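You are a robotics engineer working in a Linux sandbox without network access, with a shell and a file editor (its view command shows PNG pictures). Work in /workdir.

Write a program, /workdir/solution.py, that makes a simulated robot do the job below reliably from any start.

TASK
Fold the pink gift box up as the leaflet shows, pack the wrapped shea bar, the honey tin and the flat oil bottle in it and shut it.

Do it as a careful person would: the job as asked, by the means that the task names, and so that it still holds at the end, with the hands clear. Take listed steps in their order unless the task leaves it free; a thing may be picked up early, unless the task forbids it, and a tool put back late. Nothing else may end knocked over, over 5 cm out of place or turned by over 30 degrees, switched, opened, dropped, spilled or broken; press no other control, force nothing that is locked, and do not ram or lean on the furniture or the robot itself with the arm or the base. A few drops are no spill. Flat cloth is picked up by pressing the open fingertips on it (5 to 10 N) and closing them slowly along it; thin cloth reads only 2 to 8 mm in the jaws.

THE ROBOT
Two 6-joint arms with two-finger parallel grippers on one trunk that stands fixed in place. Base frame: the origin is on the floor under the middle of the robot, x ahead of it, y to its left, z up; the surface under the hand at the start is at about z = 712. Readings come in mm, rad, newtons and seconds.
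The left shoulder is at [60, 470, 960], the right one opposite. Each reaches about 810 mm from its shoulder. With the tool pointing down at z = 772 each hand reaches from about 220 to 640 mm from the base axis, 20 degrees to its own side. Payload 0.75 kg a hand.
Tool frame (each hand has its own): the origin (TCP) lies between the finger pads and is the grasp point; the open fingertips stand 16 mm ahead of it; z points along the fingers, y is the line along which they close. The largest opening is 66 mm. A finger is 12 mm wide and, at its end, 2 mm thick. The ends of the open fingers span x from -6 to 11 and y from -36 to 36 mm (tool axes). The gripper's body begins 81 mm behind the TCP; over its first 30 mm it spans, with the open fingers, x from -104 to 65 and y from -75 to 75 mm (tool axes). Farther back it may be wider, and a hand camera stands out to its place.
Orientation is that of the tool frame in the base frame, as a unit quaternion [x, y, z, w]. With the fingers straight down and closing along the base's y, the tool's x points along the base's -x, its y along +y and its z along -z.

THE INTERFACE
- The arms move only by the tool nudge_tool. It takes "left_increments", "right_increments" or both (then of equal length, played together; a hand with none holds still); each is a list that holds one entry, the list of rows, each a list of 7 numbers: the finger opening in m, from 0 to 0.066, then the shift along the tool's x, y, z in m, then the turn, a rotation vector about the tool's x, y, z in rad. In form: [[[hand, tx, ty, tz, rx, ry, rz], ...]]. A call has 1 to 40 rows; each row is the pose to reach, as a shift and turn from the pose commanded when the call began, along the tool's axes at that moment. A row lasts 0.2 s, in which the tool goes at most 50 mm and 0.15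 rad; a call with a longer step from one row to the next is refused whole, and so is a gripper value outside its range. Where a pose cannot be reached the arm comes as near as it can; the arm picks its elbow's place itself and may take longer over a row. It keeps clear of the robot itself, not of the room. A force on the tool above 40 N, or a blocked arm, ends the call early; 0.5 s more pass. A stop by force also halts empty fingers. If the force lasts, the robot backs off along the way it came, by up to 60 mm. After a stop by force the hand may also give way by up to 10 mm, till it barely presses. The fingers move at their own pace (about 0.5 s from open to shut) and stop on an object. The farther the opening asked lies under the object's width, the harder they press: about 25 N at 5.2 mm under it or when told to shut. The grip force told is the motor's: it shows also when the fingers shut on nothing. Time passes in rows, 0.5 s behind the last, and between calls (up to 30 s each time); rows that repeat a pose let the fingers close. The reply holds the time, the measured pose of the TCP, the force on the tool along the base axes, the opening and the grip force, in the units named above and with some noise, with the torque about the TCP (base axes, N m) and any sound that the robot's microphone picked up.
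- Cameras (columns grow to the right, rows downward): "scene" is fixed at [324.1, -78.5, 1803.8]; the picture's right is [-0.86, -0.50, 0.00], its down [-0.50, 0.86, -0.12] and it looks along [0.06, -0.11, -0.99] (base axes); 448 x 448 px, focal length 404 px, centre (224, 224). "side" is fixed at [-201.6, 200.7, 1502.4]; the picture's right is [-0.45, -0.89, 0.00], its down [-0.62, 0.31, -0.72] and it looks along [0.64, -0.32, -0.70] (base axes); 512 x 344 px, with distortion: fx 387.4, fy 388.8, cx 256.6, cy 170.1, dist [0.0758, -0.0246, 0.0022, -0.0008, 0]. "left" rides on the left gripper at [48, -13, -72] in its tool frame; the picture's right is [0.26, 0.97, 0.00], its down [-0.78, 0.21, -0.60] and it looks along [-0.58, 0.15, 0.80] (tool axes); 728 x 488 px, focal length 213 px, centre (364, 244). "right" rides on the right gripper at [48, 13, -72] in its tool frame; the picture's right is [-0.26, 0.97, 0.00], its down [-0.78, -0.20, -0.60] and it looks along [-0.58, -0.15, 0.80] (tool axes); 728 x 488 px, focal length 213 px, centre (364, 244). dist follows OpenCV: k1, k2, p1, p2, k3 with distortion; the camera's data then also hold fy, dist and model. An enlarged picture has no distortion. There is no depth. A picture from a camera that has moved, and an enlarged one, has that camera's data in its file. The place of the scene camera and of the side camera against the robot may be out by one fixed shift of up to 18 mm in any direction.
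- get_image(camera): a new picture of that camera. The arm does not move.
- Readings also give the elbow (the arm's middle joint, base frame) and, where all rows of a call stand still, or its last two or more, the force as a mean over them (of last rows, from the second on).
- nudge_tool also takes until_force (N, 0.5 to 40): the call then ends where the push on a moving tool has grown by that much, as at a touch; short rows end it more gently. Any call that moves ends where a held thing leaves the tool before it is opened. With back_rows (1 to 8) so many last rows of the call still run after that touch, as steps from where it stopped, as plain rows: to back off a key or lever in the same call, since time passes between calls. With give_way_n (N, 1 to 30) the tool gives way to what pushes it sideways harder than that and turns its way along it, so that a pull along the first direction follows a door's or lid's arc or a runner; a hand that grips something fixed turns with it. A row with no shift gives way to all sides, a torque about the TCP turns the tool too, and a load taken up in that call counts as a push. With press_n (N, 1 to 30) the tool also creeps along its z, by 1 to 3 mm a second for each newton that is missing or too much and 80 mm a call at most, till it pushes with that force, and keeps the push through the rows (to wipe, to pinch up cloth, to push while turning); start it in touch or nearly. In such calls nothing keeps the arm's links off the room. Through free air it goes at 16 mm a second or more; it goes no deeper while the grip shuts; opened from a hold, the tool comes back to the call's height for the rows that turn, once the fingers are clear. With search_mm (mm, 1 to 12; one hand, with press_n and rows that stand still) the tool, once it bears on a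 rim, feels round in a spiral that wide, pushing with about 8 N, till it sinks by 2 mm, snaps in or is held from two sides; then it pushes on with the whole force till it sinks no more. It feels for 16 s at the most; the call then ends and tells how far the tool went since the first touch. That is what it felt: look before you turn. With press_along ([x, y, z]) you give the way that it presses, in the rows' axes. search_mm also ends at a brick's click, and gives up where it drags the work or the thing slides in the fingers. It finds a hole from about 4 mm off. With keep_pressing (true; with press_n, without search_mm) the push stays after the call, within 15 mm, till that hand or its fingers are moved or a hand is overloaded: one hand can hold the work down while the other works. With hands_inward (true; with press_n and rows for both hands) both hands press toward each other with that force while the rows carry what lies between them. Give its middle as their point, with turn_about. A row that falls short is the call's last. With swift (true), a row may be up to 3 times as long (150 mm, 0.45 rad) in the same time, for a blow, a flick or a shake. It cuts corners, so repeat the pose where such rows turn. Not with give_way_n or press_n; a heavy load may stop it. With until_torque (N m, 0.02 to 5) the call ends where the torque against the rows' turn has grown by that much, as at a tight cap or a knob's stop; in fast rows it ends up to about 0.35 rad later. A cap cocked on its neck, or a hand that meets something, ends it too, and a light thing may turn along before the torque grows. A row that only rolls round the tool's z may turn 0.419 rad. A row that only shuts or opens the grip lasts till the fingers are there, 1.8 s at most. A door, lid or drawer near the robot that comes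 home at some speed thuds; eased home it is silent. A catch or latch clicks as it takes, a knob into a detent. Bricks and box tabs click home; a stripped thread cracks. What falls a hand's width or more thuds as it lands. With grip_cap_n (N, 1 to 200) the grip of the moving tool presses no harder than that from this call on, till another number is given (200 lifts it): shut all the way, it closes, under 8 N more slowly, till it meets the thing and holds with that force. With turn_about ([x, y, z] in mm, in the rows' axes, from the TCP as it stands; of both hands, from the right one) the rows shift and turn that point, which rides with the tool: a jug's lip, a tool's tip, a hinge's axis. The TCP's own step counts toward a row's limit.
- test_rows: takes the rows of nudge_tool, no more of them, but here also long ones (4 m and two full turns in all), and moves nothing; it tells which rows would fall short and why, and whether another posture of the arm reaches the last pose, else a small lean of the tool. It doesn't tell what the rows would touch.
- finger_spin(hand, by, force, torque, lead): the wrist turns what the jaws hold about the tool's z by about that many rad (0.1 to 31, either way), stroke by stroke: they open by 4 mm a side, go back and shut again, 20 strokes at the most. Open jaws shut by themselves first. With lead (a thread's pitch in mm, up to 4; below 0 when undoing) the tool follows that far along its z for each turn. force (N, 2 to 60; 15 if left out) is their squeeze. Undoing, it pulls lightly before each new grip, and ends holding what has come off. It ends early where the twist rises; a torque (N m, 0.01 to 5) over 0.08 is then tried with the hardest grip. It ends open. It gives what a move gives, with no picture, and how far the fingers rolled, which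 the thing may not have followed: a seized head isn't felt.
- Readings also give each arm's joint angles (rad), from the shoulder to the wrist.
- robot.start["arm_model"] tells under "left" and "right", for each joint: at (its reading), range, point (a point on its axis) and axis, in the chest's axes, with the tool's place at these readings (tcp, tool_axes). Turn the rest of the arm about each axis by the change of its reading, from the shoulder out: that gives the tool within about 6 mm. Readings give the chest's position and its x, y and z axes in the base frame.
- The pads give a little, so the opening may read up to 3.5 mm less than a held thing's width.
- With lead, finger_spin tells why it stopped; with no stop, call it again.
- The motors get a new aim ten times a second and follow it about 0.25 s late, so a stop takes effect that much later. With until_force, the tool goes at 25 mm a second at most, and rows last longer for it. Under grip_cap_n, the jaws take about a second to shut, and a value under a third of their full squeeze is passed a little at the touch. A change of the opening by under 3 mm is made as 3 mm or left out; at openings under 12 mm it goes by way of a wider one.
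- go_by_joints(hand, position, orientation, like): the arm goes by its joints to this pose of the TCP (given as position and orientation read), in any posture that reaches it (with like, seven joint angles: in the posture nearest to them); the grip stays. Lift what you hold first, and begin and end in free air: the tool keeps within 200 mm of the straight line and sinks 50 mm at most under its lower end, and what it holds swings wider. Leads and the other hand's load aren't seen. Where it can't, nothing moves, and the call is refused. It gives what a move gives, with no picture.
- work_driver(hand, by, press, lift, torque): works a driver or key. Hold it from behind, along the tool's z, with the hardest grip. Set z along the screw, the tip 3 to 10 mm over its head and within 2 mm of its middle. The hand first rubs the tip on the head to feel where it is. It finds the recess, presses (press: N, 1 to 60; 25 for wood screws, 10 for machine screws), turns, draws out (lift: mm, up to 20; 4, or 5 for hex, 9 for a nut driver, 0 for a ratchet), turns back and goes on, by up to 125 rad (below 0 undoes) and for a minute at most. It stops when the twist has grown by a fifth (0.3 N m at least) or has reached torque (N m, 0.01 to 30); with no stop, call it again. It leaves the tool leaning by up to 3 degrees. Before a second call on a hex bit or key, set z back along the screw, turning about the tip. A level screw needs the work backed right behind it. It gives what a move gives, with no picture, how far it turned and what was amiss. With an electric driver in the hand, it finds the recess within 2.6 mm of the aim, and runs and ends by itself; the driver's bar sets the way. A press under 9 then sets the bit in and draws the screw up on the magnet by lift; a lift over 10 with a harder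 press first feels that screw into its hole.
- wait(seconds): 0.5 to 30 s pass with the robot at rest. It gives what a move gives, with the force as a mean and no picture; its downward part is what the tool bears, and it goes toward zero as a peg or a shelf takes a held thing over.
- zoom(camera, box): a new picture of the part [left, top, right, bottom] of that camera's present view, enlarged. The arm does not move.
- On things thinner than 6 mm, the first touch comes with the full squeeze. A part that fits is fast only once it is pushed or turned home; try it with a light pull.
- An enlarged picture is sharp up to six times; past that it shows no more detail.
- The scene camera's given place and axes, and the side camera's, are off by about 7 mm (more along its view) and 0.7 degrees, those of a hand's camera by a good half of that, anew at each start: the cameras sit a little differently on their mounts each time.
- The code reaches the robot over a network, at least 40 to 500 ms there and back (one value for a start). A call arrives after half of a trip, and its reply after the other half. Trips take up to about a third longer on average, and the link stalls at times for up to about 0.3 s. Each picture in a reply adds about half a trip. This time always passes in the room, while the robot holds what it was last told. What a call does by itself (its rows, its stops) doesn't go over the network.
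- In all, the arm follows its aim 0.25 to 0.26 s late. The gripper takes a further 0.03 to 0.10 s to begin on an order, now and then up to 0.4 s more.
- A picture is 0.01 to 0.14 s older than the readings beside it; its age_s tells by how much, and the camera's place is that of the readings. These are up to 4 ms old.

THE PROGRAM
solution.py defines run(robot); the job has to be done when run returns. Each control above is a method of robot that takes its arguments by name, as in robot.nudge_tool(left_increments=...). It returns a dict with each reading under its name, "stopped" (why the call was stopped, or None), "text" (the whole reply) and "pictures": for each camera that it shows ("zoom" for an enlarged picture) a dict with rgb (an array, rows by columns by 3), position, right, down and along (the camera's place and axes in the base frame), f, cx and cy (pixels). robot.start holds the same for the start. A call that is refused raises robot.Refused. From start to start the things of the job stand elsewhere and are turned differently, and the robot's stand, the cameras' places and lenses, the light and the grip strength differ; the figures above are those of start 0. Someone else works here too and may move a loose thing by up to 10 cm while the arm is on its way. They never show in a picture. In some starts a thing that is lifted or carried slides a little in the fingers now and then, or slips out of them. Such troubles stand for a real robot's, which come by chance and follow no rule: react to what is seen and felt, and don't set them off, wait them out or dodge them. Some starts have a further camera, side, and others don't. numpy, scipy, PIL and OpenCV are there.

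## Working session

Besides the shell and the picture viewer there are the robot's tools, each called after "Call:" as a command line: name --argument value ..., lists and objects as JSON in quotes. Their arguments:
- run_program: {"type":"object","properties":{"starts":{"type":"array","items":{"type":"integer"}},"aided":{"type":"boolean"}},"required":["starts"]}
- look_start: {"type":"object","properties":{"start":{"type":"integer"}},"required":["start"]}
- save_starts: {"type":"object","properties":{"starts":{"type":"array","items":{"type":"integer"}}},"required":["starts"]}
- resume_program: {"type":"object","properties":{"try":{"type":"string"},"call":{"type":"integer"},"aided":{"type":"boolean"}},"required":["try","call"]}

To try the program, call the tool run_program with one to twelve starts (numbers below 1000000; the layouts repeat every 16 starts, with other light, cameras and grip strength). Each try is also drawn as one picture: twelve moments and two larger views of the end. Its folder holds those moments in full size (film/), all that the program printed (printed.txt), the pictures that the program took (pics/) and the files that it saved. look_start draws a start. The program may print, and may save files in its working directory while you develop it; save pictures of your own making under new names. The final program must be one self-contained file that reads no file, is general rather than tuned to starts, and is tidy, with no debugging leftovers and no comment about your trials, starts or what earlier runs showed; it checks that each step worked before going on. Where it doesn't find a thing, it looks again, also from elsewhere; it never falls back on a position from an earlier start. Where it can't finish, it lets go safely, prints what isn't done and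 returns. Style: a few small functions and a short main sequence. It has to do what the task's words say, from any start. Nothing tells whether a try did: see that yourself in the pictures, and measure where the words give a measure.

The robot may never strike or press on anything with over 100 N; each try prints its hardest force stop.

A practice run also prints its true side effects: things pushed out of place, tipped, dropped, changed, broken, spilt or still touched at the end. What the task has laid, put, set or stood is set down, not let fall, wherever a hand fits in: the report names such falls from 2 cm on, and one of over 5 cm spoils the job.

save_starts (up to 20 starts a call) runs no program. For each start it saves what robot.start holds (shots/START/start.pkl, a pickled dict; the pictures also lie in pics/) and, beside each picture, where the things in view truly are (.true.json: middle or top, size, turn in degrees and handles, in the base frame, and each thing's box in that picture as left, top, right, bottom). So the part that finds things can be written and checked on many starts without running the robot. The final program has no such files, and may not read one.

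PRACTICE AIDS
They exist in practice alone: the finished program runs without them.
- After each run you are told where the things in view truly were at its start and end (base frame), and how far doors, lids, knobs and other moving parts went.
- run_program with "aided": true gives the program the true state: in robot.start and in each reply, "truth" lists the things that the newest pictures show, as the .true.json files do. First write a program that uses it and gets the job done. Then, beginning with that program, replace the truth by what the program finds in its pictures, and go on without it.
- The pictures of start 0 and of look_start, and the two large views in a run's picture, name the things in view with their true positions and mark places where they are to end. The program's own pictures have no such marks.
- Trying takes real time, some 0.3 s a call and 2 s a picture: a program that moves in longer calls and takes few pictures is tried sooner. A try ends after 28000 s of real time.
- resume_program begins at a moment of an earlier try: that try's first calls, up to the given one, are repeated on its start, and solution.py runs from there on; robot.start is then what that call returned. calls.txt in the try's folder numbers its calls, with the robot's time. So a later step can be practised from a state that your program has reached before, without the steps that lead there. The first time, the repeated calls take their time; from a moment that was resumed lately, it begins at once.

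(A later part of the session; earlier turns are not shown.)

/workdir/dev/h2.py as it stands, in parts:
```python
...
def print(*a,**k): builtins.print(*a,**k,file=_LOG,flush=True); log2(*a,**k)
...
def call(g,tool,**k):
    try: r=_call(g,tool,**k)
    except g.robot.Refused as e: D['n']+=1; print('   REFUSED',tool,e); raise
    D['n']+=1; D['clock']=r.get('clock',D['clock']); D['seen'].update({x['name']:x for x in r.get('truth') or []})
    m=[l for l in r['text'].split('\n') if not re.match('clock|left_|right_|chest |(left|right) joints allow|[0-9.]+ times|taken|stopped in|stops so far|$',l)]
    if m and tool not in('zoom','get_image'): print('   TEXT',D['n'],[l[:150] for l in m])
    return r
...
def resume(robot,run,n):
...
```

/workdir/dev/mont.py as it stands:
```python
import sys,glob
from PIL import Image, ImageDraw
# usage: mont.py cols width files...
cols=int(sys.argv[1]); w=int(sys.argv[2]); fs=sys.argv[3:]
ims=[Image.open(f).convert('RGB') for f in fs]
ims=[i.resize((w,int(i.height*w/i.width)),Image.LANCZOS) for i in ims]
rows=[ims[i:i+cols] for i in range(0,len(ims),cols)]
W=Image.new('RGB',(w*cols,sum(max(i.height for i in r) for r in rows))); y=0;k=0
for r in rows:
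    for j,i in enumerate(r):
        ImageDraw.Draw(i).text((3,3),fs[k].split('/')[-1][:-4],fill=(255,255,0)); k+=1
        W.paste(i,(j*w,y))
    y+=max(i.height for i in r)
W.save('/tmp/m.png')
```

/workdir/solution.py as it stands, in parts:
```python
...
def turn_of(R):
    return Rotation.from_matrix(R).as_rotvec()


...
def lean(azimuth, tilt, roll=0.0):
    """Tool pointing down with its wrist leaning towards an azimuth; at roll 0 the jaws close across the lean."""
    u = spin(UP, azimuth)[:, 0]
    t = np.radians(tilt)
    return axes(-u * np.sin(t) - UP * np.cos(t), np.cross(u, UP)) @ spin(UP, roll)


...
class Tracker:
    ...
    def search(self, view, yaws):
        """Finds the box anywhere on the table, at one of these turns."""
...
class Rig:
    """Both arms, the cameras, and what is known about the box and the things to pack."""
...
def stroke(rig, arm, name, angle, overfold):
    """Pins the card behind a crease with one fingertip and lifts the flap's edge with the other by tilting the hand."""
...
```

```bash
cd /workdir; for s in 15 11 0; do echo "#### $s"; cut -c1-210 runs/057_start$s/log.txt | head -90; done
```

```text
#### 15
===== 0 calibrate call 0 0s real 0s (432 -93 713 y178 t0)
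===== 1 clear_the_way call 33 112s real 38s (432 -93 713 y178 t0)
33 112s find_items   tin [274.8 118. ] y-8 s0.75 true [274 125 722] y-2 t0 bottle [470.  124.8] y164 s0.79 true [470 131 721] y162 t0 bar [586.8 112.8] y116 s0.80 true [586 116 722] y-154 t0
34 130s take left tin  tin [271.5 128.8] y-8 s0.75 true [274 126 722] y-3 t0 w49.5
39 150s set_down left tin  tin [271.5 128.8] y-8 s0.75 true [542 179 722] y176 t0 w57.7
48 154s find_items   tin [544.8 170. ] y-8 s0.75 true [542 179 722] y176 t0 bottle [473.2 120. ] y164 s0.76 true [470 131 721] y162 t0 bar [589.2 107.2] y116 s0.85 true [586 116 722] y-154 t0
50 174s take left bottle  bottle [466.5 131.2] y162 s0.70 true [472 130 721] y162 t0 w35.5
56 196s set_down left bottle  bottle [466.5 131.2] y162 s0.70 true [581 237 721] y-83 t0 w43.3
66 200s find_items   tin [547.2 166.8] y-8 s0.77 true [542 179 722] y176 t0 bottle [586. 224.] y278 s0.70 true [581 237 721] y-83 t0 bar [592.  104.8] y116 s0.85 true [586 116 722] y-154 t0
===== 2 fetch_blank call 68 200s real 75s (432 -93 713 y178 t0)
68 206s look right RS LS (429 -91 y178) err [-2.6  1.3] 0.1 RS=43/0 LS=0/0
70 215s look right RS (429 -90 y178) err [-2.2  2.7] 0.3 RS=-0/0
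72 234s stroke right RS 0 
81 239s look right RS (430 -89 y178) err [-2.2  3.1] 0.2 RS=20/17
83 stroke right RS 20 1 RAISED Stopped('stopped in row 7 (right hand): the force on the tool passed its limit at 40 N (the readings are from after the  (443 -92 714 y177 t0) RS=54
Trouble bringing the blank within reach: stopped in row 7 (right hand): the force on the tool passed its limit at 40 N (the readings are from after the stop); the commanded pose is now the measured one
97 275s look right RS LS (444 -87 y177) err [-2.7  3.4] 0.3 RS=76/32 LS=-1/0
99 285s look right RS (444 -88 y177) err [-2.5  2.3] 0.4 RS=50/32
101 306s crease right RS 50 
108 311s look right RS (446 -88 y177) err [-2.9  1.9] 0.4 RS=9/12
110 331s stroke right RS 9 
119 337s look right RS (447 -87 y177) err [-3.3  2.6] 0.4 RS=23/23
121 365s stroke right RS 23 1 
132 370s look right RS (459 -88 y177) err [-3.1  3. ] 0.8 RS=51/64
134 390s crease right RS 51 
141 396s look right RS (481 -90 y175) err [-4.3  2.8] 1.0 RS=50/80
143 416s crease right RS 50 
150 423s look right RS (498 -89 y174) err [-5.3  2.9] 0.5 RS=49/82
152 444s crease right RS 49 
159 449s look right RS (516 -90 y174) err [-6.7  3.8] 0.5 RS=72/83
161 453s look right (516 -89 y174) err [-6.8  4.3] 0.4 RS=70/83
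163 476s pinch_and_lead right  66 56 
   fit 171 False 9/429 in 0.62 ar 0.46 s 2
169 481s look right (386 -100 y180) err [-5.4  2. ] 0.9 RS=70/83
===== 3 fold_sides call 171 481s real 192s (392 -103 714 y179 t0) RS=83 RW=1
172 497s look left (386 -99 y180) err [-5.4  3.3] 0.7
176 513s hold left -150 
181 517s look right RS (387 -101 y180) err [-6.   1.7] 0.9 RS=89/83
183 522s look right LS (388 -100 y180) err [-4.8  2.6] 0.9 RS=89/83 LS=-2/0
185 544s stroke right LS 0 
194 548s look right LS (387 -101 y180) err [-5.6  1. ] 0.9 LS=-1/1
196 570s stroke right LS 0 
205 573s look right LS (384 -101 y179) err [-5.1  1.3] 1.1 LS=14/18
207 595s stroke right LS 14 
216 599s look right LS (381 -101 y178) err [-4.6  0.9] 0.9 LS=31/29
218 625s stroke right LS 31 1 
229 628s look right LS (381 -101 y178) err [-4.5  0.5] 0.9 LS=65/64
231 646s crease right LS 65 
238 649s look right LS (379 -101 y177) err [-4.5  0.5] 0.4 LS=80/79
===== end call 245 671s real 297s (384 -103 714 y177 t0) LS=79 RS=83 RW=1
#### 11
===== 0 calibrate call 0 0s real 0s (337 -211 713 y-33 t0)
===== 1 clear_the_way call 33 96s real 34s (337 -211 713 y-33 t0)
33 96s find_items   tin [359.2 107.2] y-8 s0.85 true [364 112 722] y56 t0 bottle [498.8  60. ] y46 s0.71 true [506  66 721] y43 t0 bar [245.2  18. ] y84 s0.85 true [250  22 722] y174 t0
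34 112s take left tin  tin [360.5 112.5] y-8 s0.83 true [366 110 722] y56 t0 w49.7
39 129s set_down left tin  tin [360.5 112.5] y-8 s0.83 true [503 181 722] y-166 t0 w57.6
48 133s find_items   tin [497.2 172.8] y-8 s0.83 true [503 181 722] y-166 t0 bottle [496.8  58. ] y46 s0.71 true [506  66 721] y43 t0 bar [243.2  16. ] y84 s0.84 true [250  22 722] y174 t0
50 146s take left bottle  bottle [497.5  68.8] y46 s0.66 true [507  64 721] y44 t0 w35.4
55 157s set_down left bottle  bottle [497.5  68.8] y46 s0.66 true [552 101 721] y51 t0 w43.3
64 163s find_items   tin [496.  171.2] y-8 s0.82 true [503 181 722] y-166 t0 bottle [540.8  90.5] y54 s0.66 true [552 101 721] y51 t0 bar [242.   14.8] y84 s0.84 true [250  22 722] y174 t0
66 178s take left bar  bar [246.8  22. ] y84 s0.62 true [250  22 722] y174 t0 w39.4
71 190s set_down left bar  bar [246.8  22. ] y84 s0.62 true [507 259 722] y-116 t0 w47.3
80 198s find_items   tin [495.2 170. ] y-8 s0.83 true [503 181 722] y-166 t0 bottle [539.2  90. ] y54 s0.66 true [552 101 721] y51 t0 bar [498. 248.] y154 s0.86 true [507 259 722] y-116 t0
===== 2 fetch_blank call 82 198s real 80s (337 -211 713 y-33 t0)
82 204s look right RS LS (334 -212 y327) err [-2.5 -1.4] 0.2 RS=-5/0 LS=43/0
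84 210s look right LS (333 -213 y328) err [-3.8 -2.1] 0.6 LS=5/0
86 stroke right LS 5  RAISED Stopped("stopped in row 12 (right hand): the arm was blocked (arm near the robot's body); the commanded pose is now the  (337 -211 713 y-33 t0)
Trouble bringing the blank within reach: stopped in row 12 (right hand): the arm was blocked (arm near the robot's body); the commanded pose is now the measured one
94 232s look right RS LS (332 -213 y327) err [-4.9 -2.2] 0.2 RS=28/0 LS=-0/0
96 235s look right RS (332 -213 y327) err [-4.2 -2.1] 0.2 RS=2/0
98 253s stroke right RS 2 
107 256s look right RS (332 -212 y327) err [-4.7 -1.9] 0.2 RS=0/0
109 274s stroke right RS 0 
118 276s look right RS (331 -211 y327) err [-4.4 -2.4] -0.1 RS=-0/0
120 294s stroke right RS 0 
129 298s look right RS (331 -211 y327) err [-4.9 -2.6] 0.5 RS=-1/0
131 316s stroke right RS 0 
140 320s look right RS (331 -212 y326) err [-4.8 -3.3] 0.4 RS=-1/0
142 338s stroke right RS 0 
151 342s look right RS (331 -212 y326) err [-4.9 -3.3] 0.1 RS=-1/0
153 361s stroke right RS 0 
162 364s look right RS (331 -209 y326) err [-4.7 -1.9] 0.7 RS=-1/0
164 383s stroke right RS 0 
173 387s look right RS (330 -210 y326) err [-4.4 -3.2] 0.6 RS=-2/0
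175 406s stroke right RS 0 
184 409s look right RS (330 -209 y325) err [-3.7 -2. ] -0.2 RS=-0/0
186 428s stroke right RS 0 
Trouble bringing the blank within reach: a flap does not stay up
205 455s look right RS LS (329 -208 y325) err [-4.5 -2.2] -0.4 RS=-1/0 LS=1/0
208 458s look right LS (328 -208 y325) err [-5.6 -2.2] -0.4 LS=-2/0
210 474s stroke right LS 0 
219 480s look right LS (330 -207 y325) err [-4.2 -2.2] -0.1 LS=-0/0
221 stroke right LS 0  RAISED Stopped("stopped in row 11 (right hand): the arm was blocked (arm near the robot's body); the commanded pose is now the  (335 -205 713 y-35 t0)
Trouble bringing the blank within reach: stopped in row 11 (right hand): the arm was blocked (arm near the robot's body); the commanded pose is now the measured one
229 508s look right RS LS (330 -207 y325) err [-4.5 -2.4] -0.4 RS=-0/0 LS=1/0
232 511s look right LS (329 -207 y325) err [-5.7 -2.6] -0.4 LS=-2/0
234 527s stroke right LS 0 
243 532s look right LS (333 -206 y325) err [-4.4 -1.7] 0.5 LS=-1/0
245 stroke right LS 0  RAISED Stopped("stopped in row 12 (right hand): the arm was blocked (arm near the robot's body); the commanded pose is now the  (338 -205 713 y-36 t0)
Trouble bringing the blank within reach: stopped in row 12 (right hand): the arm was blocked (arm near the robot's body); the commanded pose is now the measured one
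GAVE UP
===== end call 256 553s real 223s (338 -205 713 y-36 t0)
#### 0
===== 0 calibrate call 0 0s real 0s (268 -178 713 y-177 t0)
===== 1 clear_the_way call 33 97s real 35s (268 -178 713 y-177 t0)
33 97s find_items   tin [344.8  84.8] y-8 s0.89 true [344  89 722] y95 t0 bottle [454.  14.] y120 s0.81 true [454  18 721] y121 t0 bar [586. -84.] y136 s0.85 true [585 -80 722] y46 t0
34 113s take left tin  tin [342.  90.] y-8 s0.85 true [344  90 722] y95 t0 w49.5
39 130s set_down left tin  tin [342.  90.] y-8 s0.85 true [504 178 722] y-124 t0 w57.6
48 134s find_items   tin [506. 172.] y-8 s0.88 true [504 178 722] y-124 t0 bottle [456.  12.] y122 s0.81 true [454  18 721] y121 t0 bar [587.2 -86. ] y136 s0.85 true [585 -80 722] y46 t0
50 145s take right bottle  bottle [452.   18.8] y122 s0.75 true [454  20 721] y122 t0 w35.4
55 165s set_down right bottle  bottle [452.   18.8] y122 s0.75 true [ 601 -179  721] y148 t0 w43.2
65 175s find_items   tin [507.2 170.8] y-8 s0.88 true [504 178 722] y-124 t0 bottle [ 603.2 -186. ] y146 s0.69 true [ 601 -179  721] y148 t0 bar [588.8 -87.2] y136 s0.86 true [585 -80 722] y46 t0
===== 2 fetch_blank call 68 175s real 69s (268 -178 713 y-177 t0)
68 182s look right RS LS (266 -177 y183) err [-1.5  0. ] -0.1 RS=1/-0 LS=-2/0
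70 185s look right LS (276 -179 y183) err [ 8.9 -1.4] -0.4 LS=55/0
72 200s crease right LS 55 
79 203s look right LS (266 -179 y183) err [-0.9 -0.3] 0.0 LS=-1/0
81 217s stroke right LS 0 
90 220s look right LS (264 -179 y182) err [-0.7 -1.1] -0.2 LS=6/7
92 233s stroke right LS 6 
101 237s look right LS (251 -180 y181) err [ 0.2 -0.2] 0.1 LS=20/20
103 257s stroke right LS 20 1 
114 260s look right LS (242 -180 y181) err [ 0.2 -0.6] 0.0 LS=33/35
   TEXT 123 ["right hand out of reach, approached as far as the arm can: row 7 (row 7: the arm would meet the robot's body; short by 4.0 mm and 0.0 rad)"]
116 280s stroke right LS 33 1 
127 285s look right LS (250 -192 y181) err [22.3  0.9] 0.2 LS=95/63
131 289s look right (246 -191 y181) err [18.7  1.6] 0.2 LS=89/63
133 306s pinch_and_lead right  66 56 
   fit 141 False 11/241 in 1.77 ar 0.30 s 10
139 310s look right (384 -103 y181) err [0.4 0.8] -0.4 LS=89/63
===== 3 fold_sides call 141 310s real 132s (384 -104 713 y-179 t0) LS=63
142 322s look left (384 -102 y181) err [0.2 1.5] -0.5 LS=88/63
144 335s hold left -150 
149 339s look right RS (384 -105 y180) err [-0.2  0.2] -0.6 RS=0/0 LS=86/63
151 358s stroke right RS 0 
161 363s look right RS (386 -103 y181) err [1.1 1.4] -0.3 RS=29/16 LS=86/63
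163 stroke right RS 29 1 RAISED Stopped('stopped in row 4 (right hand): the force on the tool passed its limit at 40 N (the readings are from after the  (386 -105 714 y-179 t0) LS=63 RS=31
Trouble raising the sides: stopped in row 4 (right hand): the force on the tool passed its limit at 40 N (the readings are from after the stop); the commanded pose is now the measured one
182 410s look left (387 -103 y180) err [-0.4  1.8] 0.5 LS=85/63
184 423s hold left -150 
189 426s look right RS (387 -104 y181) err [-0.2  0.6] -0.5 RS=21/31 LS=85/63
191 454s stroke right RS 21 1 
203 459s look right RS (388 -102 y181) err [0.8 1.7] -0.2 RS=56/64 LS=84/62
205 477s crease right RS 56 
212 482s look right RS (388 -102 y181) err [-0.2  2. ] 0.0 RS=63/80 LS=83/62
214 500s crease right RS 63 
221 505s look right RS (389 -101 y181) err [0.4 1.4] 0.3 RS=63/85 RFE=1/-9 RBE=0/-9 LS=81/62
223 523s crease right RS 63 
230 527s look right RS (390 -101 y181) err [0.2 1.7] 0.4 RS=59/87 RFE=1/-12 RBE=0/-12 LS=80/62
232 545s crease right RS 59 
239 550s look right RS (390 -101 y181) err [0.8 1.6] 0.5 RS=58/88 RFE=1/-15 RBE=-0/-15 LS=79/62
241 568s crease right RS 58 
248 573s look right RS (391 -100 y182) err [0.3 2.1] 0.5 RS=58/89 RFE=1/-18 RBE=-0/-17 LS=77/62
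250 591s crease right RS 58 
257 595s look right RS (391 -100 y182) err [0.8 1.3] -0.3 RS=58/89 RFE=0/-18 RBE=-0/-18 LS=75/62
259 613s crease right RS 58 
266 618s look right RS (392 -100 y182) err [1.7 1.5] -0.3 RS=58/89 RFE=0/-19 RBE=-0/-19 LS=73/62
268 637s crease right RS 58 
Trouble raising the sides: a flap does not stay up
287 670s look left (385 -87 y184) err [0.1 0.8] -0.3 RS=58/89 RFE=0/-21 RBE=-0/-21
289 683s hold left -150 
294 687s look right RS (386 -87 y184) err [1.8 0.6] -0.4 RS=58/89 RFE=0/-21 RBE=-1/-21
296 715s crease right RS 58 
304 719s look right RS (387 -86 y184) err [1.7 2. ] 0.1 RS=58/90 RFE=0/-23 RBE=-1/-23
306 738s crease right RS 58 
313 742s look right RS (388 -86 y184) err [1.3 0.7] 0.2 RS=58/90 RFE=0/-24 RBE=-1/-24
315 760s crease right RS 58 
322 765s look right RS (388 -85 y184) err [1.9 1.2] 0.3 RS=58/91 RFE=0/-25 RBE=-1/-25
324 782s crease right RS 58 
331 787s look right RS (389 -85 y184) err [1.2 1.3] 0.4 RS=58/91 RFE=0/-26 RBE=-1/-26
333 805s crease right RS 58 
340 810s look right RS (389 -85 y184) err [1.4 1.1] 0.5 RS=58/91 RFE=0/-26 RBE=-1/-26
342 828s crease right RS 58 
349 833s look right RS (389 -85 y184) err [1.4 1.4] 0.5 RS=58/91 RFE=0/-26 RBE=-1/-26
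351 851s crease right RS 58 
358 856s look right RS (389 -85 y185) err [1.7 1.9] 0.6 RS=58/91 RFE=0/-26 RBE=-1/-26
360 873s crease right RS 58 
367 878s look right RS (390 -85 y185) err [2.1 0.6] 0.5 RS=58/91 RFE=0/-26 RBE=-1/-26
369 896s crease right RS 58 
Trouble raising the sides: a flap does not stay up
388 928s look left (382 -70 y186) err [-0.8  0.7] -0.1 RS=58/91 RFE=0/-26 RBE=-1/-26
390 942s hold left -150 
395 946s look right RS (384 -70 y186) err [1.8 0.3] -0.2 RS=58/91 RFE=0/-26 RBE=-1/-26
397 974s crease right RS 58 
405 978s look right RS (385 -69 y186) err [1.1 0.7] 0.2 RS=58/91 RFE=0/-27 RBE=-1/-27
407 996s crease right RS 58 
414 1001s look right RS (385 -68 y186) err [1.5 1.5] 0.4 RS=58/91 RFE=0/-27 RBE=-0/-27
416 1019s crease right RS 58 
423 1024s look right RS (386 -68 y186) err [2.  0.8] 0.5 RS=58/91 RFE=0/-26 RBE=-0/-26
425 1042s crease right RS 58 
432 1046s look right RS (386 -67 y187) err [2.3 1.1] 0.5 RS=58/91 RFE=0/-28 RBE=-0/-28
434 1065s crease right RS 58 
441 1069s look right RS (386 -67 y187) err [1.3 1.3] -0.3 RS=58/91 RFE=0/-28 RBE=-0/-28
```

```bash
cd /workdir; echo 15; awk '$1>=73 && $1<=91' runs/057_start15/log2.txt | cut -c1-170; echo 11; awk '($1>=87 && $1<=88) || ($1>=110 && $1<=118)|| ($1>=211 && $1<=222)' runs/057_start11/log2.txt | cut -c1-170; echo 0; awk '($1>=152 && $1<=171)' runs/057_start0/log2.txt | cut -c1-170; ls runs/057_start0/pics | head -70 | tr '\n' ' '
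```

```text
15
73 R 222s travel/stroke [106.9   3.6  15.9] e [-0.8  3.6 -1.5] F [-1  0  0] w 65.9 0N 
74 R 223s touch/stroke [107.2   3.7   8.4] e [-0.5  3.7 -1.2] F [-2 -2  1] w 65.9 0N 
75 R 225s touch/stroke [106.9   3.1   3.8] e [-0.8  3.1  1.2] F [-2 -3 11] w 65.9 0N 
76 R 226s stroke/fold_flap [100.9  -0.9   4.1] e [ 0.2 -0.9  0.3] F [-2 -4  2] w 65.9 0N (432 -93 714 y178 t0)
77 R 227s stroke/fold_flap [100.6  -0.6   2.5] e [-0.2 -0.6 -0.5] F [-3 -2 24] w 65.5 0N (432 -93 713 y178 t0)
78 R 230s stroke/fold_flap [94.3 -1.  19.1] e [-1.1 -1.  -0.9] F [-6 -7 27] w 60.5 8N RS=43
79 R 231s stroke/fold_flap [98.1 -0.  21.6] e [-0.3 -0.  -0.1] F [ 2  4 -2] w 65.9 0N (433 -93 713 y178 t0) RS=17
80 R 232s withdraw/stroke [99.1  0.9 22.9] e [0.8 0.9 1.3] F [ 1  0 -2] w 65.9 0N 
81 R 234s withdraw/stroke [83.2  0.1 48.2] e [-1.2  0.1  2.3] F [ 1  1 -1] w 65.9 0N 
82 R 240s travel/look [234.   78.5 225.3] e [ 0.7  0.9 -0.2] F [1 2 1] w 0.0 25N 
81 239s look right RS (430 -89 y178) err [-2.2  3.1] 0.2 RS=20/17
84 R 246s travel/stroke [103.    1.6  33.9] e [-1.8  1.6 -0. ] F [0 1 1] w 65.9 0N 
85 R 248s touch/stroke [104.    2.9   8.3] e [-0.8  2.9 -1.3] F [-1 -4  0] w 65.9 0N 
86 R 249s touch/stroke [103.4   1.8   4. ] e [-1.4  1.8  1.3] F [-3 -4  8] w 65.9 0N 
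87 R 251s stroke/fold_flap [97.2 -1.5  4.2] e [-0.6 -1.5  0.3] F [-3 -4  2] w 65.9 0N (433 -93 714 y178 t0)
88 R 252s stroke/fold_flap [96.8 -1.4  2.7] e [-1.1 -1.4 -0.5] F [-2  0 22] w 65.5 0N (434 -93 713 y177 t0)
89 R 254s stroke/fold_flap [88.3 -1.5 18.1] e [-2.4 -1.5 -1. ] F [-4 -5 26] w 56.2 7N RS=63
90 R 257s stroke/fold_flap [87.9 -3.6 18.4] e [0. 0. 0.] F [2 2 0] w 51.5 0N (443 -92 714 y177 t0) RS=54
83 stroke right RS 20 1 RAISED Stopped('stopped in row 7 (right hand): the force on the tool passed its limit at 40 N (the readings are from after the  (443 -92 714 y177 
91 L 258s withdraw/let_go [ 186.4 -484.5  286.1] e [0.1 0.2 0.1] F [-1 -1  0] w 57.3 0N (443 -92 713 y177 t0) RS=44
11
87 R 214s travel/stroke [-167.3  -37.9  140.9] e [0. 0. 0.] F [ 0  3 -2] w 65.6 0N 
88 L 216s withdraw/let_go [-392.7  479.4  284.4] e [-0.5 -0.2 -0.4] F [-2  1  0] w 61.4 0N 
110 R 260s travel/stroke [106.5  -1.9  17.9] e [-1.2 -1.9  0.1] F [-2  0  3] w 66.0 0N 
111 R 260s touch/stroke [106.7  -1.6   9.4] e [-1.  -1.6 -0.2] F [-3 -1  1] w 66.0 0N 
112 R 262s touch/stroke [107.3  -0.    5.2] e [-0.4 -0.   2.6] F [-3 -2 11] w 65.8 0N 
113 R 263s stroke/fold_flap [100.1   0.7   6.3] e [-0.6  0.7  1.1] F [ 3  0 -3] w 66.0 0N (336 -210 714 y-33 t0)
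114 R 264s stroke/fold_flap [100.1  -0.7   3.6] e [-0.7 -0.7 -0.8] F [ 3  0 30] w 66.0 0N (335 -209 713 y-33 t0)
115 R 271s stroke/fold_flap [89.1 -0.6 18. ] e [-6.3 -0.6 -3.4] F [-3  0 25] w 50.4 0N (336 -210 713 y-34 t0)
116 R 272s stroke/fold_flap [96.9  0.1 23.3] e [-1.5  0.1  0.2] F [-1  0  0] w 66.0 0N (336 -209 713 y-33 t0)
117 R 273s withdraw/stroke [98.   0.8 24.2] e [-0.4  0.8  1.1] F [-1 -1 -2] w 66.0 0N (336 -209 714 y-33 t0)
118 R 274s withdraw/stroke [84.6  1.1 48. ] e [0.2 1.1 0.7] F [ 2  1 -2] w 66.0 0N 
118 276s look right RS (331 -211 y327) err [-4.4 -2.4] -0.1 RS=-0/0
211 R 465s travel/stroke [-108.4   42.7   17.7] e [-0.7 -1.3  0.3] F [ 0 -2  1] w 65.8 0N 
212 R 466s touch/stroke [-108.2   41.     9.2] e [-0.5 -3.  -0.4] F [-1 -2  1] w 65.8 0N 
213 R 467s touch/stroke [-108.9   43.1    5.4] e [-1.2 -0.9  2.8] F [-2 -4 12] w 65.6 0N 
214 R 468s stroke/fold_flap [-100.5   44.1    7.2] e [0.2 0.1 1.8] F [ 1  2 -2] w 65.8 0N (334 -207 713 y-35 t0)
215 R 469s stroke/fold_flap [-101.4   41.4    3.9] e [-0.6 -2.6 -0.8] F [-1  1 28] w 65.8 0N 
216 R 471s stroke/fold_flap [-91.1  41.8  18.2] e [ 4.4 -2.2 -3.4] F [-5 -7 28] w 51.3 0N (334 -206 713 y-35 t0)
217 R 472s stroke/fold_flap [-97.9  43.7  23.2] e [ 0.5 -0.3 -0.2] F [ 2  2 -2] w 66.0 0N (335 -205 713 y-35 t0)
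218 R 473s withdraw/stroke [-99.6  42.6  24.4] e [-1.3 -1.4  1.1] F [-2 -1  0] w 66.0 0N 
219 R 474s withdraw/stroke [-84.2  44.8  48.8] e [0.2 0.8 1.3] F [ 0  0 -2] w 66.0 0N 
220 R 480s travel/look [-159.6 -135.6  223.4] e [-0.   0.2 -1.4] F [0 3 1] w 0.0 0N 
219 480s look right LS (330 -207 y325) err [-4.2 -2.2] -0.1 LS=-0/0
222 R 483s travel/stroke [-167.3  -49.9  138.3] e [0. 0. 0.] F [ 1  4 -2] w 66.0 0N 
221 stroke right LS 0  RAISED Stopped("stopped in row 11 (right hand): the arm was blocked (arm near the robot's body); the commanded pose is now the  (335 -205 713 y-35 
0
153 R 349s travel/stroke [106.9   0.6  18.1] e [-0.8  0.6  0.6] F [-1  0  1] w 66.0 0N (385 -105 714 y-179 t0)
154 R 350s touch/stroke [108.5   3.1   8.7] e [ 0.8  3.1 -0.9] F [-1 -3  1] w 66.0 0N 
155 R 351s touch/stroke [107.5   1.8   6.6] e [-0.2  1.8  4. ] F [-2 -7 14] w 66.0 0N 
156 R 352s stroke/fold_flap [101.1  -1.3   9.1] e [ 0.4 -1.3  2.5] F [-2 -1 -1] w 66.0 0N 
157 R 353s stroke/fold_flap [103.5   1.9   5.6] e [ 2.7  1.9 -0.3] F [-4 -5 26] w 65.7 0N (385 -105 713 y-179 t0)
158 R 355s stroke/fold_flap [95.7  1.9 21.6] e [ 0.3  1.9 -1.1] F [-6 -8 29] w 59.1 9N RS=42
159 R 356s stroke/fold_flap [97.6  0.2 24.1] e [-0.8  0.2 -0.4] F [4 4 0] w 66.0 0N RS=16
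160 R 357s withdraw/stroke [99.7  1.8 25.7] e [1.3 1.8 1.2] F [ 0  0 -2] w 66.0 0N (385 -105 714 y-179 t0)
161 R 359s withdraw/stroke [83.8  0.4 50.1] e [-0.6  0.4  1.4] F [ 0  0 -2] w 66.0 0N 
162 R 364s travel/look [233.4  81.  225.5] e [ 0.4  0.3 -1. ] F [0 3 0] w 0.0 2N 
161 363s look right RS (386 -103 y181) err [1.1 1.4] -0.3 RS=29/16 LS=86/63
164 R 369s travel/stroke [101.1   0.1  39.9] e [-0.6  0.1 -0.9] F [0 1 2] w 65.7 0N 
165 R 370s touch/stroke [101.7   1.9   7.9] e [ 0.   1.9 -1.7] F [ 0 -2  2] w 65.7 0N 
166 R 371s touch/stroke [101.    1.2   6.8] e [-0.7  1.2  4.1] F [-4 -8 19] w 66.0 0N 
167 R 372s stroke/fold_flap [98.4 -2.8 10.5] e [ 3.7 -2.8  3.8] F [-4 -3 -1] w 66.0 0N RS=18
168 R 374s stroke/fold_flap [99.4  1.4  5.4] e [ 4.7  1.4 -0.6] F [-6 -4 25] w 65.4 0N (385 -105 713 y-179 t0)
169 R 376s stroke/fold_flap [90.3  1.2 21.3] e [4.3 1.2 0.3] F [-7 -9 31] w 55.5 8N RS=65
170 R 377s stroke/fold_flap [92.   1.1 23.8] e [0. 0. 0.] F [ 0  0 -1] w 57.0 0N (386 -105 714 y-179 t0) RS=31
163 stroke right RS 29 1 RAISED Stopped('stopped in row 4 (right hand): the force on the tool passed its limit at 40 N (the readings are from after the  (386 -105 714 y-1
171 L 378s withdraw/let_go [   0.8 -151.7    4.7] e [-0.1  0.2  0.3] F [-4  3  3] w 65.4 0N 
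000_left.json 000_left.png 000_right.json 000_right.png 000_scene.json 000_scene.png 000_side.json 000_side.png 009_zoom.json 009_zoom.png 012_left.json 012_left.png 014_left.json 014_left.png 017_left.json 017_left.png 019_left.json 019_left.png 022_left.json 022_left.png 025_left.json 025_left.png 030_right.json 030_right.png 032_right.json 032_right.png 035_right.json 035_right.png 037_right.json 037_right.png 040_right.json 040_right.png 043_right.json 043_right.png 046_zoom.json 046_zoom.png 049_left.json 049_left.png 057_left.json 057_left.png 066_zoom.json 066_zoom.png 069_right.json 069_right.png 077_right.json 077_right.png 088_zoom.json 088_zoom.png 090_right.json 090_right.png 093_right.json 093_right.png 103_right.json 103_right.png 116_right.json 116_right.png 128_right.json 128_right.png 143_right.json 143_right.png 159_right.json 159_right.png 161_right.json 161_right.png 171_right.json 171_right.png 174_left.json 174_left.png 182_right.json 182_right.png 
```

```bash
cd /workdir; python3 dev/mont.py 3 560 runs/057_start0/pics/{090,093,143,171,182}_right.png runs/057_start0/pics/2[4-5]?_right.png runs/057_start15/pics/0{89,90,91,92}_right.png runs/057_start15/pics/1[5-6]?_right.png 2>&1 | tail -3; ls runs/057_start15/pics/*right.png | xargs -n1 basename | tr '\n' ' '
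```

```text
    fp = builtins.open(filename, "rb")
FileNotFoundError: [Errno 2] No such file or directory: 'runs/057_start15/pics/089_right.png'
000_right.png 032_right.png 034_right.png 037_right.png 040_right.png 043_right.png 046_right.png 093_right.png 096_right.png 109_right.png 127_right.png 130_right.png 140_right.png 153_right.png 167_right.png 178_right.png 188_right.png 198_right.png 200_right.png 209_right.png 222_right.png 224_right.png 236_right.png 248_right.png 259_right.png 273_right.png 283_right.png 
```

View /workdir/runs/057_start11/film.png

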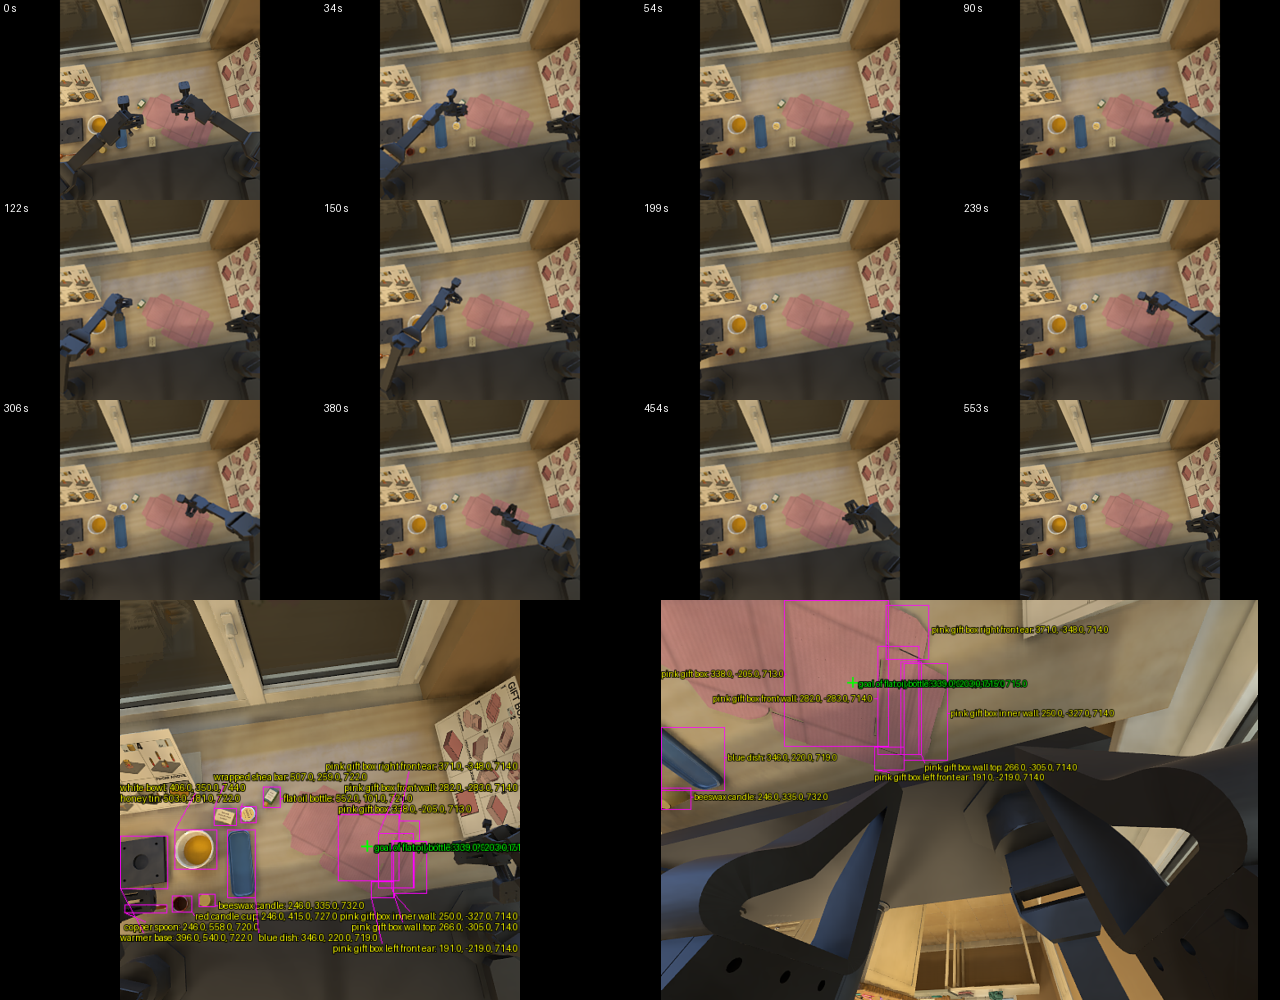

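```bash
cd /workdir; ls runs/057_start0/pics/*right.png | xargs -n1 basename | tr '\n' ' '; python3 dev/mont.py 3 540 runs/057_start0/pics/{093,159,171}_right.png runs/057_start0/pics/3[0-2]?_right.png runs/057_start15/pics/{093,127,188}_right.png 2>&1 | tail -3
```

```text
000_right.png 030_right.png 032_right.png 035_right.png 037_right.png 040_right.png 043_right.png 069_right.png 077_right.png 090_right.png 093_right.png 103_right.png 116_right.png 128_right.png 143_right.png 159_right.png 161_right.png 171_right.png 182_right.png 195_right.png 226_right.png 241_right.png 251_right.png 261_right.png 271_right.png 281_right.png 290_right.png 300_right.png 310_right.png 340_right.png 350_right.png 360_right.png 370_right.png 379_right.png 389_right.png 398_right.png 408_right.png 417_right.png 447_right.png 457_right.png 467_right.png 476_right.png 486_right.png 495_right.png 504_right.png 514_right.png 523_right.png 
```

View /tmp/m.png

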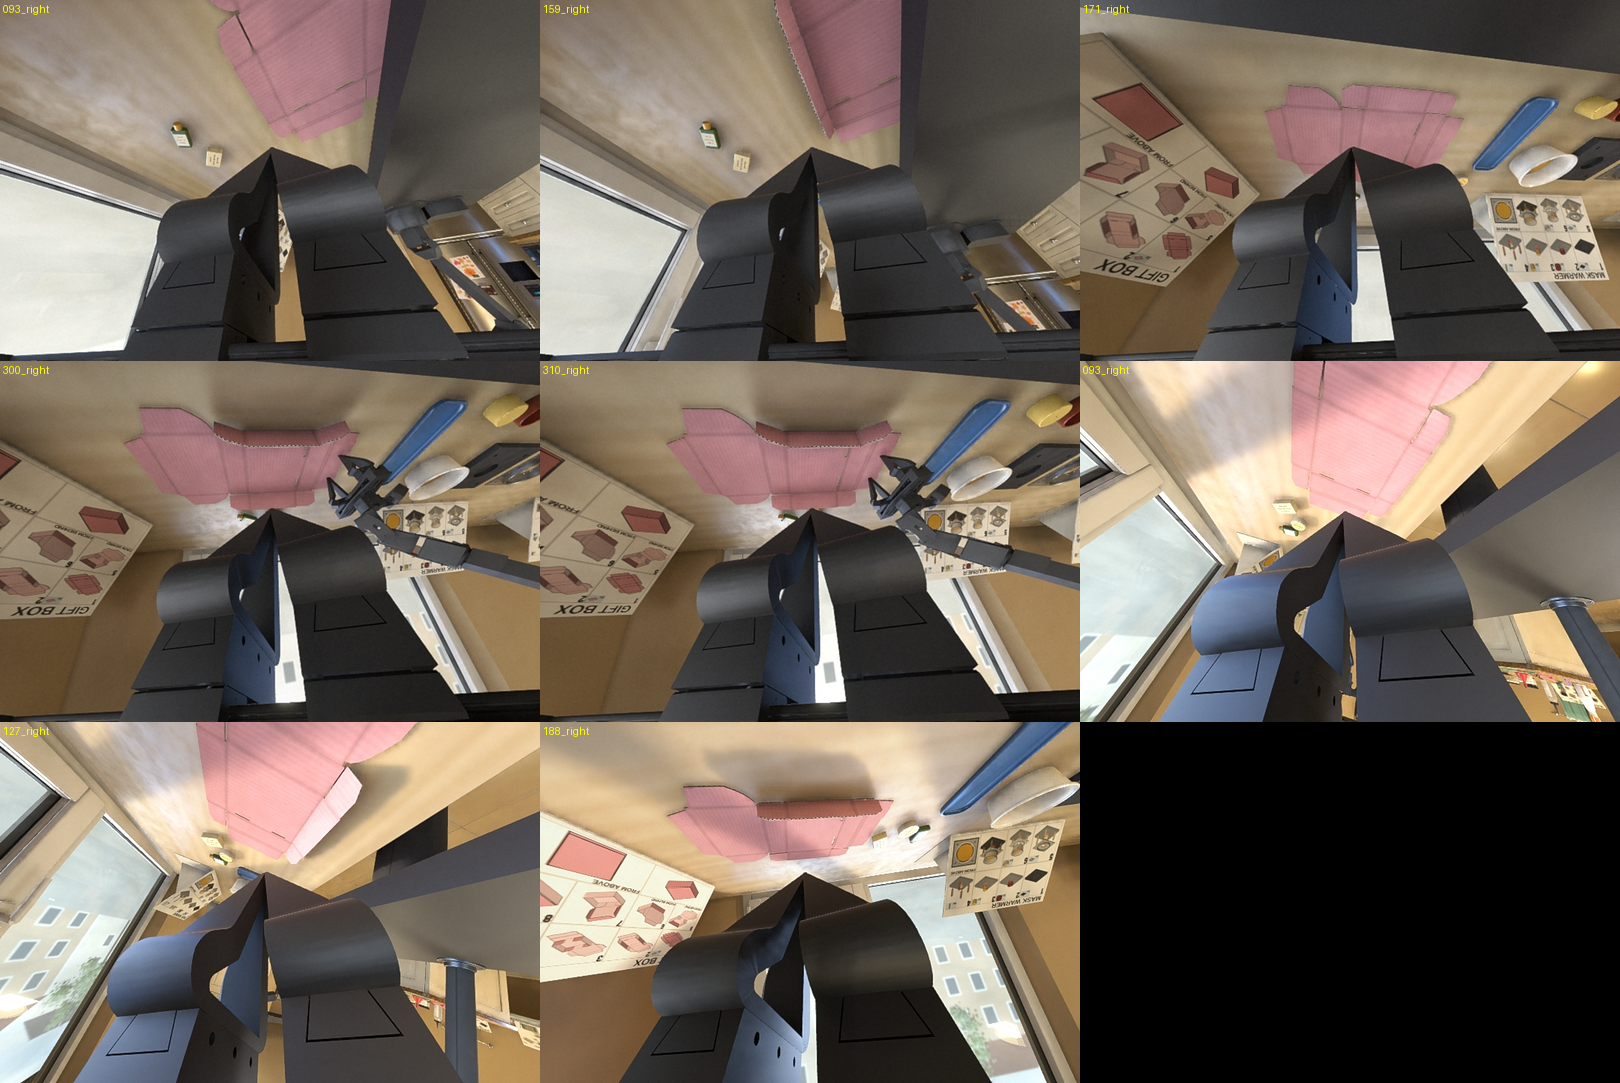

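```bash
cd /workdir; cat > dev/x.sh <<'E'
#!/bin/sh
# build solution.py from src, the harness and an experiment on stdin
cd /workdir; cat src/*.py dev/h2.py - > solution.py; python3 -m py_compile solution.py
E
chmod +x dev/x.sh; dev/x.sh <<'E'
def run(robot):
    g=resume(robot,'057_start11',109); R=g.right
    _p=Rig.play
    def p2(g,paths,**o):
        _p(g,paths,**o); f=sys._getframe(1); f=f if f.f_code.co_name!='move' else f.f_back
        if f.f_code.co_name in('stroke','touch'): g.call('get_image',camera='right')
    Rig.play=p2
    stroke(g,R,('side',1),0,False)
    Rig.play=_p
    p0,R0=R.told[:2]
    for y in(-330,-250,-150,0):
        for z in(760,820,860,900,960,1020):
            o=[]
            for roll in(0,90,180):
                M=lean(180,0,roll)
                rows=[[.066,*((np.array([x,y,z])-p0)@R0/1000).tolist(),*turn_of(R0.T@M).tolist()] for x in range(320,0,-15)]
                t=robot.test_rows(right_increments=[rows])['text']
                m=re.search(r'row (\d+): ([^;]*)',t); o.append('%s %s'%(335-15*int(m.group(1)),m.group(2)[:34]) if m else t[:80])
            print(y,z,o)
    print(t); print([lean(180,0,r)[:,0].round(1) for r in (0,90,180)])
E
```

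```text
(no output)
```

Call:
resume_program --try "057_start11" --call 109 --aided true

```text
start 11: the program ran to its end; ended at 284 s after 87 calls; force stops 0; side effects: none; picture: runs/058_start11/film.png
truly, at the start (base frame, mm): pink gift box middle [337.0, -211.0, 713.0], turned -33.0 degrees; wrapped shea bar middle [250.0, 22.0, 722.0], turned 174.0 degrees; pink gift box inside top [338.0, -210.0, 715.0], turned -33.0 degrees; honey tin middle [364.0, 112.0, 722.0], turned 56.0 degrees; flat oil bottle middle [506.0, 66.0, 721.0], turned 43.0 degrees; pink gift box back wall middle [389.0, -131.0, 713.0], turned to -0.0 degrees (shut 90.0, open 0.0); pink gift box right back ear middle [482.0, -191.0, 713.0], turned to 0.0 degrees (shut 90.0, open 0.0); pink gift box right side middle [430.0, -271.0, 713.0], turned to 0.0 degrees (shut 90.0, open 0.0); pink gift box left back ear middle [296.0, -71.0, 713.0], turned to 0.0 degrees (shut 90.0, open 0.0); pink gift box left side middle [244.0, -151.0, 713.0], turned to 0.0 degrees (shut 90.0, open 0.0); pink gift box lid middle [438.0, -55.0, 713.0], turned to 0.0 degrees (shut 90.0, open 0.0); pink gift box front wall middle [285.0, -291.0, 713.0], turned to -0.0 degrees (shut 90.0, open 0.0); blue dish middle [346.0, 220.0, 719.0], turned 0.0 degrees; pink gift box right lid wing middle [524.0, -107.0, 713.0], turned to 0.0 degrees (shut 90.0, open 0.0); pink gift box left lid wing middle [356.0, 2.0, 713.0], turned to 0.0 degrees (shut 90.0, open 0.0); pink gift box wall top middle [270.0, -314.0, 713.0], turned to -0.0 degrees (shut 90.0, open 0.0)
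truly, at the end (base frame, mm): pink gift box middle [336.0, -209.0, 713.0], turned -33.0 degrees; wrapped shea bar middle [507.0, 259.0, 722.0], turned -116.0 degrees; pink gift box inside top [337.0, -208.0, 715.0], turned -33.0 degrees; honey tin middle [503.0, 181.0, 722.0], turned -166.0 degrees; flat oil bottle middle [552.0, 101.0, 721.0], turned 51.0 degrees; pink gift box right side middle [428.0, -270.0, 714.0], turned to 0.1 degrees (shut 90.0, open 0.0); pink gift box right back ear middle [480.0, -190.0, 714.0], turned to 0.1 degrees (shut 90.0, open 0.0); pink gift box right front ear middle [374.0, -351.0, 714.0], turned to 0.0 degrees (shut 90.0, open 0.0); pink gift box back wall middle [388.0, -129.0, 714.0], turned to 0.0 degrees (shut 90.0, open 0.0); pink gift box front wall middle [283.0, -289.0, 714.0], turned to 0.0 degrees (shut 90.0, open 0.0); pink gift box wall top middle [268.0, -312.0, 714.0], turned to -0.0 degrees (shut 90.0, open 0.0); pink gift box inner wall middle [253.0, -335.0, 714.0], turned to -0.0 degrees (shut 90.0, open 0.0); pink gift box right lid wing middle [523.0, -106.0, 714.0], turned to 0.0 degrees (shut 90.0, open 0.0); pink gift box left side middle [243.0, -148.0, 714.0], turned to 0.0 degrees (shut 90.0, open 0.0); pink gift box lid middle [438.0, -54.0, 714.0], turned to -0.0 degrees (shut 90.0, open 0.0); pink gift box left back ear middle [296.0, -69.0, 714.0], turned to 0.0 degrees (shut 90.0, open 0.0)
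truly, parts that move: pink gift box back wall turns from 90 (shut) to 0 (open) degrees: -0 at the start, -0 to 0.1 on the way, 0 at the end; pink gift box right back ear turns from 90 (shut) to 0 (open) degrees: 0 at the start, 0 to 0.1 on the way, 0.1 at the end; pink gift box right side turns from 90 (shut) to 0 (open) degrees: 0 at the start, 0 to 0.2 on the way, 0.1 at the end; pink gift box left back ear turns from 90 (shut) to 0 (open) degrees: 0 at the start, 0 to 0 on the way, 0 at the end; pink gift box left side turns from 90 (shut) to 0 (open) degrees: 0 at the start, 0 to 0 on the way, 0 at the end; pink gift box lid turns from 90 (shut) to 0 (open) degrees: 0 at the start, 0 to 0 on the way, -0 at the end; pink gift box front wall turns from 90 (shut) to 0 (open) degrees: -0 at the start, -0 to -0 on the way, 0 at the end; pink gift box right lid wing turns from 90 (shut) to 0 (open) degrees: 0 at the start, 0 to 0 on the way, 0 at the end
```

```bash
cd /workdir; cut -c1-200 runs/058_start11/log.txt; ls runs/058_start11/pics; python3 - <<'E'
import cv2,glob,numpy as np
fs=sorted(glob.glob('/workdir/runs/058_start11/pics/*right.png'))[-9:]
fs=[f for f in fs if '000_' not in f][:6]
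ims=[cv2.resize(cv2.imread(f)[130:280,220:520],None,fx=2.6,fy=2.6,interpolation=cv2.INTER_CUBIC) for f in fs]
cv2.imwrite('/tmp/m.png',np.vstack([np.hstack(ims[i:i+2]) for i in (0,2,4)]))
E
```

```text
109 275s stroke right RS 0 0 
-330 760 ["230 the arm would meet the robot's bod", "245 the arm would meet the robot's bod", "200 the arm would meet the robot's bod"]
-330 820 ["185 the arm would meet the robot's bod", "215 the arm would meet the robot's bod", "185 the arm would meet the robot's bod"]
-330 860 ["125 the arm would meet the robot's bod", "80 the arm would meet the robot's bod", "125 the arm would meet the robot's bod"]
-330 900 ["65 the arm would meet the robot's bod", '65 joint 6 at its end (1 is at the sh', "50 the arm would meet the robot's bod"]
-330 960 ['every row is in reach', '65 joint 6 at its end (1 is at the sh', 'every row is in reach']
-330 1020 ['every row is in reach', '65 joint 6 at its end (1 is at the sh', 'every row is in reach']
-250 760 ["230 the arm would meet the robot's bod", "245 the arm would meet the robot's bod", "200 the arm would meet the robot's bod"]
-250 820 ["185 the arm would meet the robot's bod", "215 the arm would meet the robot's bod", "185 the arm would meet the robot's bod"]
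-250 860 ['every row is in reach', '65 joint 6 at its end (1 is at the sh', 'every row is in reach']
-250 900 ['every row is in reach', '65 joint 6 at its end (1 is at the sh', 'every row is in reach']
-250 960 ['every row is in reach', '65 joint 6 at its end (1 is at the sh', 'every row is in reach']
-250 1020 ['every row is in reach', '65 joint 6 at its end (1 is at the sh', 'every row is in reach']
-150 760 ["230 the arm would meet the robot's bod", "245 the arm would meet the robot's bod", "200 the arm would meet the robot's bod"]
-150 820 ["185 the arm would meet the robot's bod", "215 the arm would meet the robot's bod", "185 the arm would meet the robot's bod"]
-150 860 ['every row is in reach', '65 joint 6 at its end (1 is at the sh', 'every row is in reach']
-150 900 ['every row is in reach', '65 joint 6 at its end (1 is at the sh', 'every row is in reach']
-150 960 ['every row is in reach', '65 joint 6 at its end (1 is at the sh', 'every row is in reach']
-150 1020 ['every row is in reach', '65 joint 6 at its end (1 is at the sh', 'every row is in reach']
0 760 ["230 the arm would meet the robot's bod", "245 the arm would meet the robot's bod", "200 the arm would meet the robot's bod"]
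0 820 ["185 the arm would meet the robot's bod", "215 the arm would meet the robot's bod", "185 the arm would meet the robot's bod"]
0 860 ['every row is in reach', '80 joint 6 at its end (1 is at the sh', 'every row is in reach']
0 900 ['every row is in reach', '80 joint 6 at its end (1 is at the sh', 'every row is in reach']
0 960 ['every row is in reach', '80 joint 6 at its end (1 is at the sh', 'every row is in reach']
0 1020 ['every row is in reach', '80 joint 6 at its end (1 is at the sh', 'every row is in reach']
every row is in reach
[array([-1.,  0.,  0.]), array([0., 1., 0.]), array([1., 0., 0.])]
136_right.json
136_right.png
139_right.json
139_right.png
141_right.json
141_right.png
143_right.json
143_right.png
145_right.json
145_right.png
148_right.json
148_right.png
150_right.json
150_right.png
```

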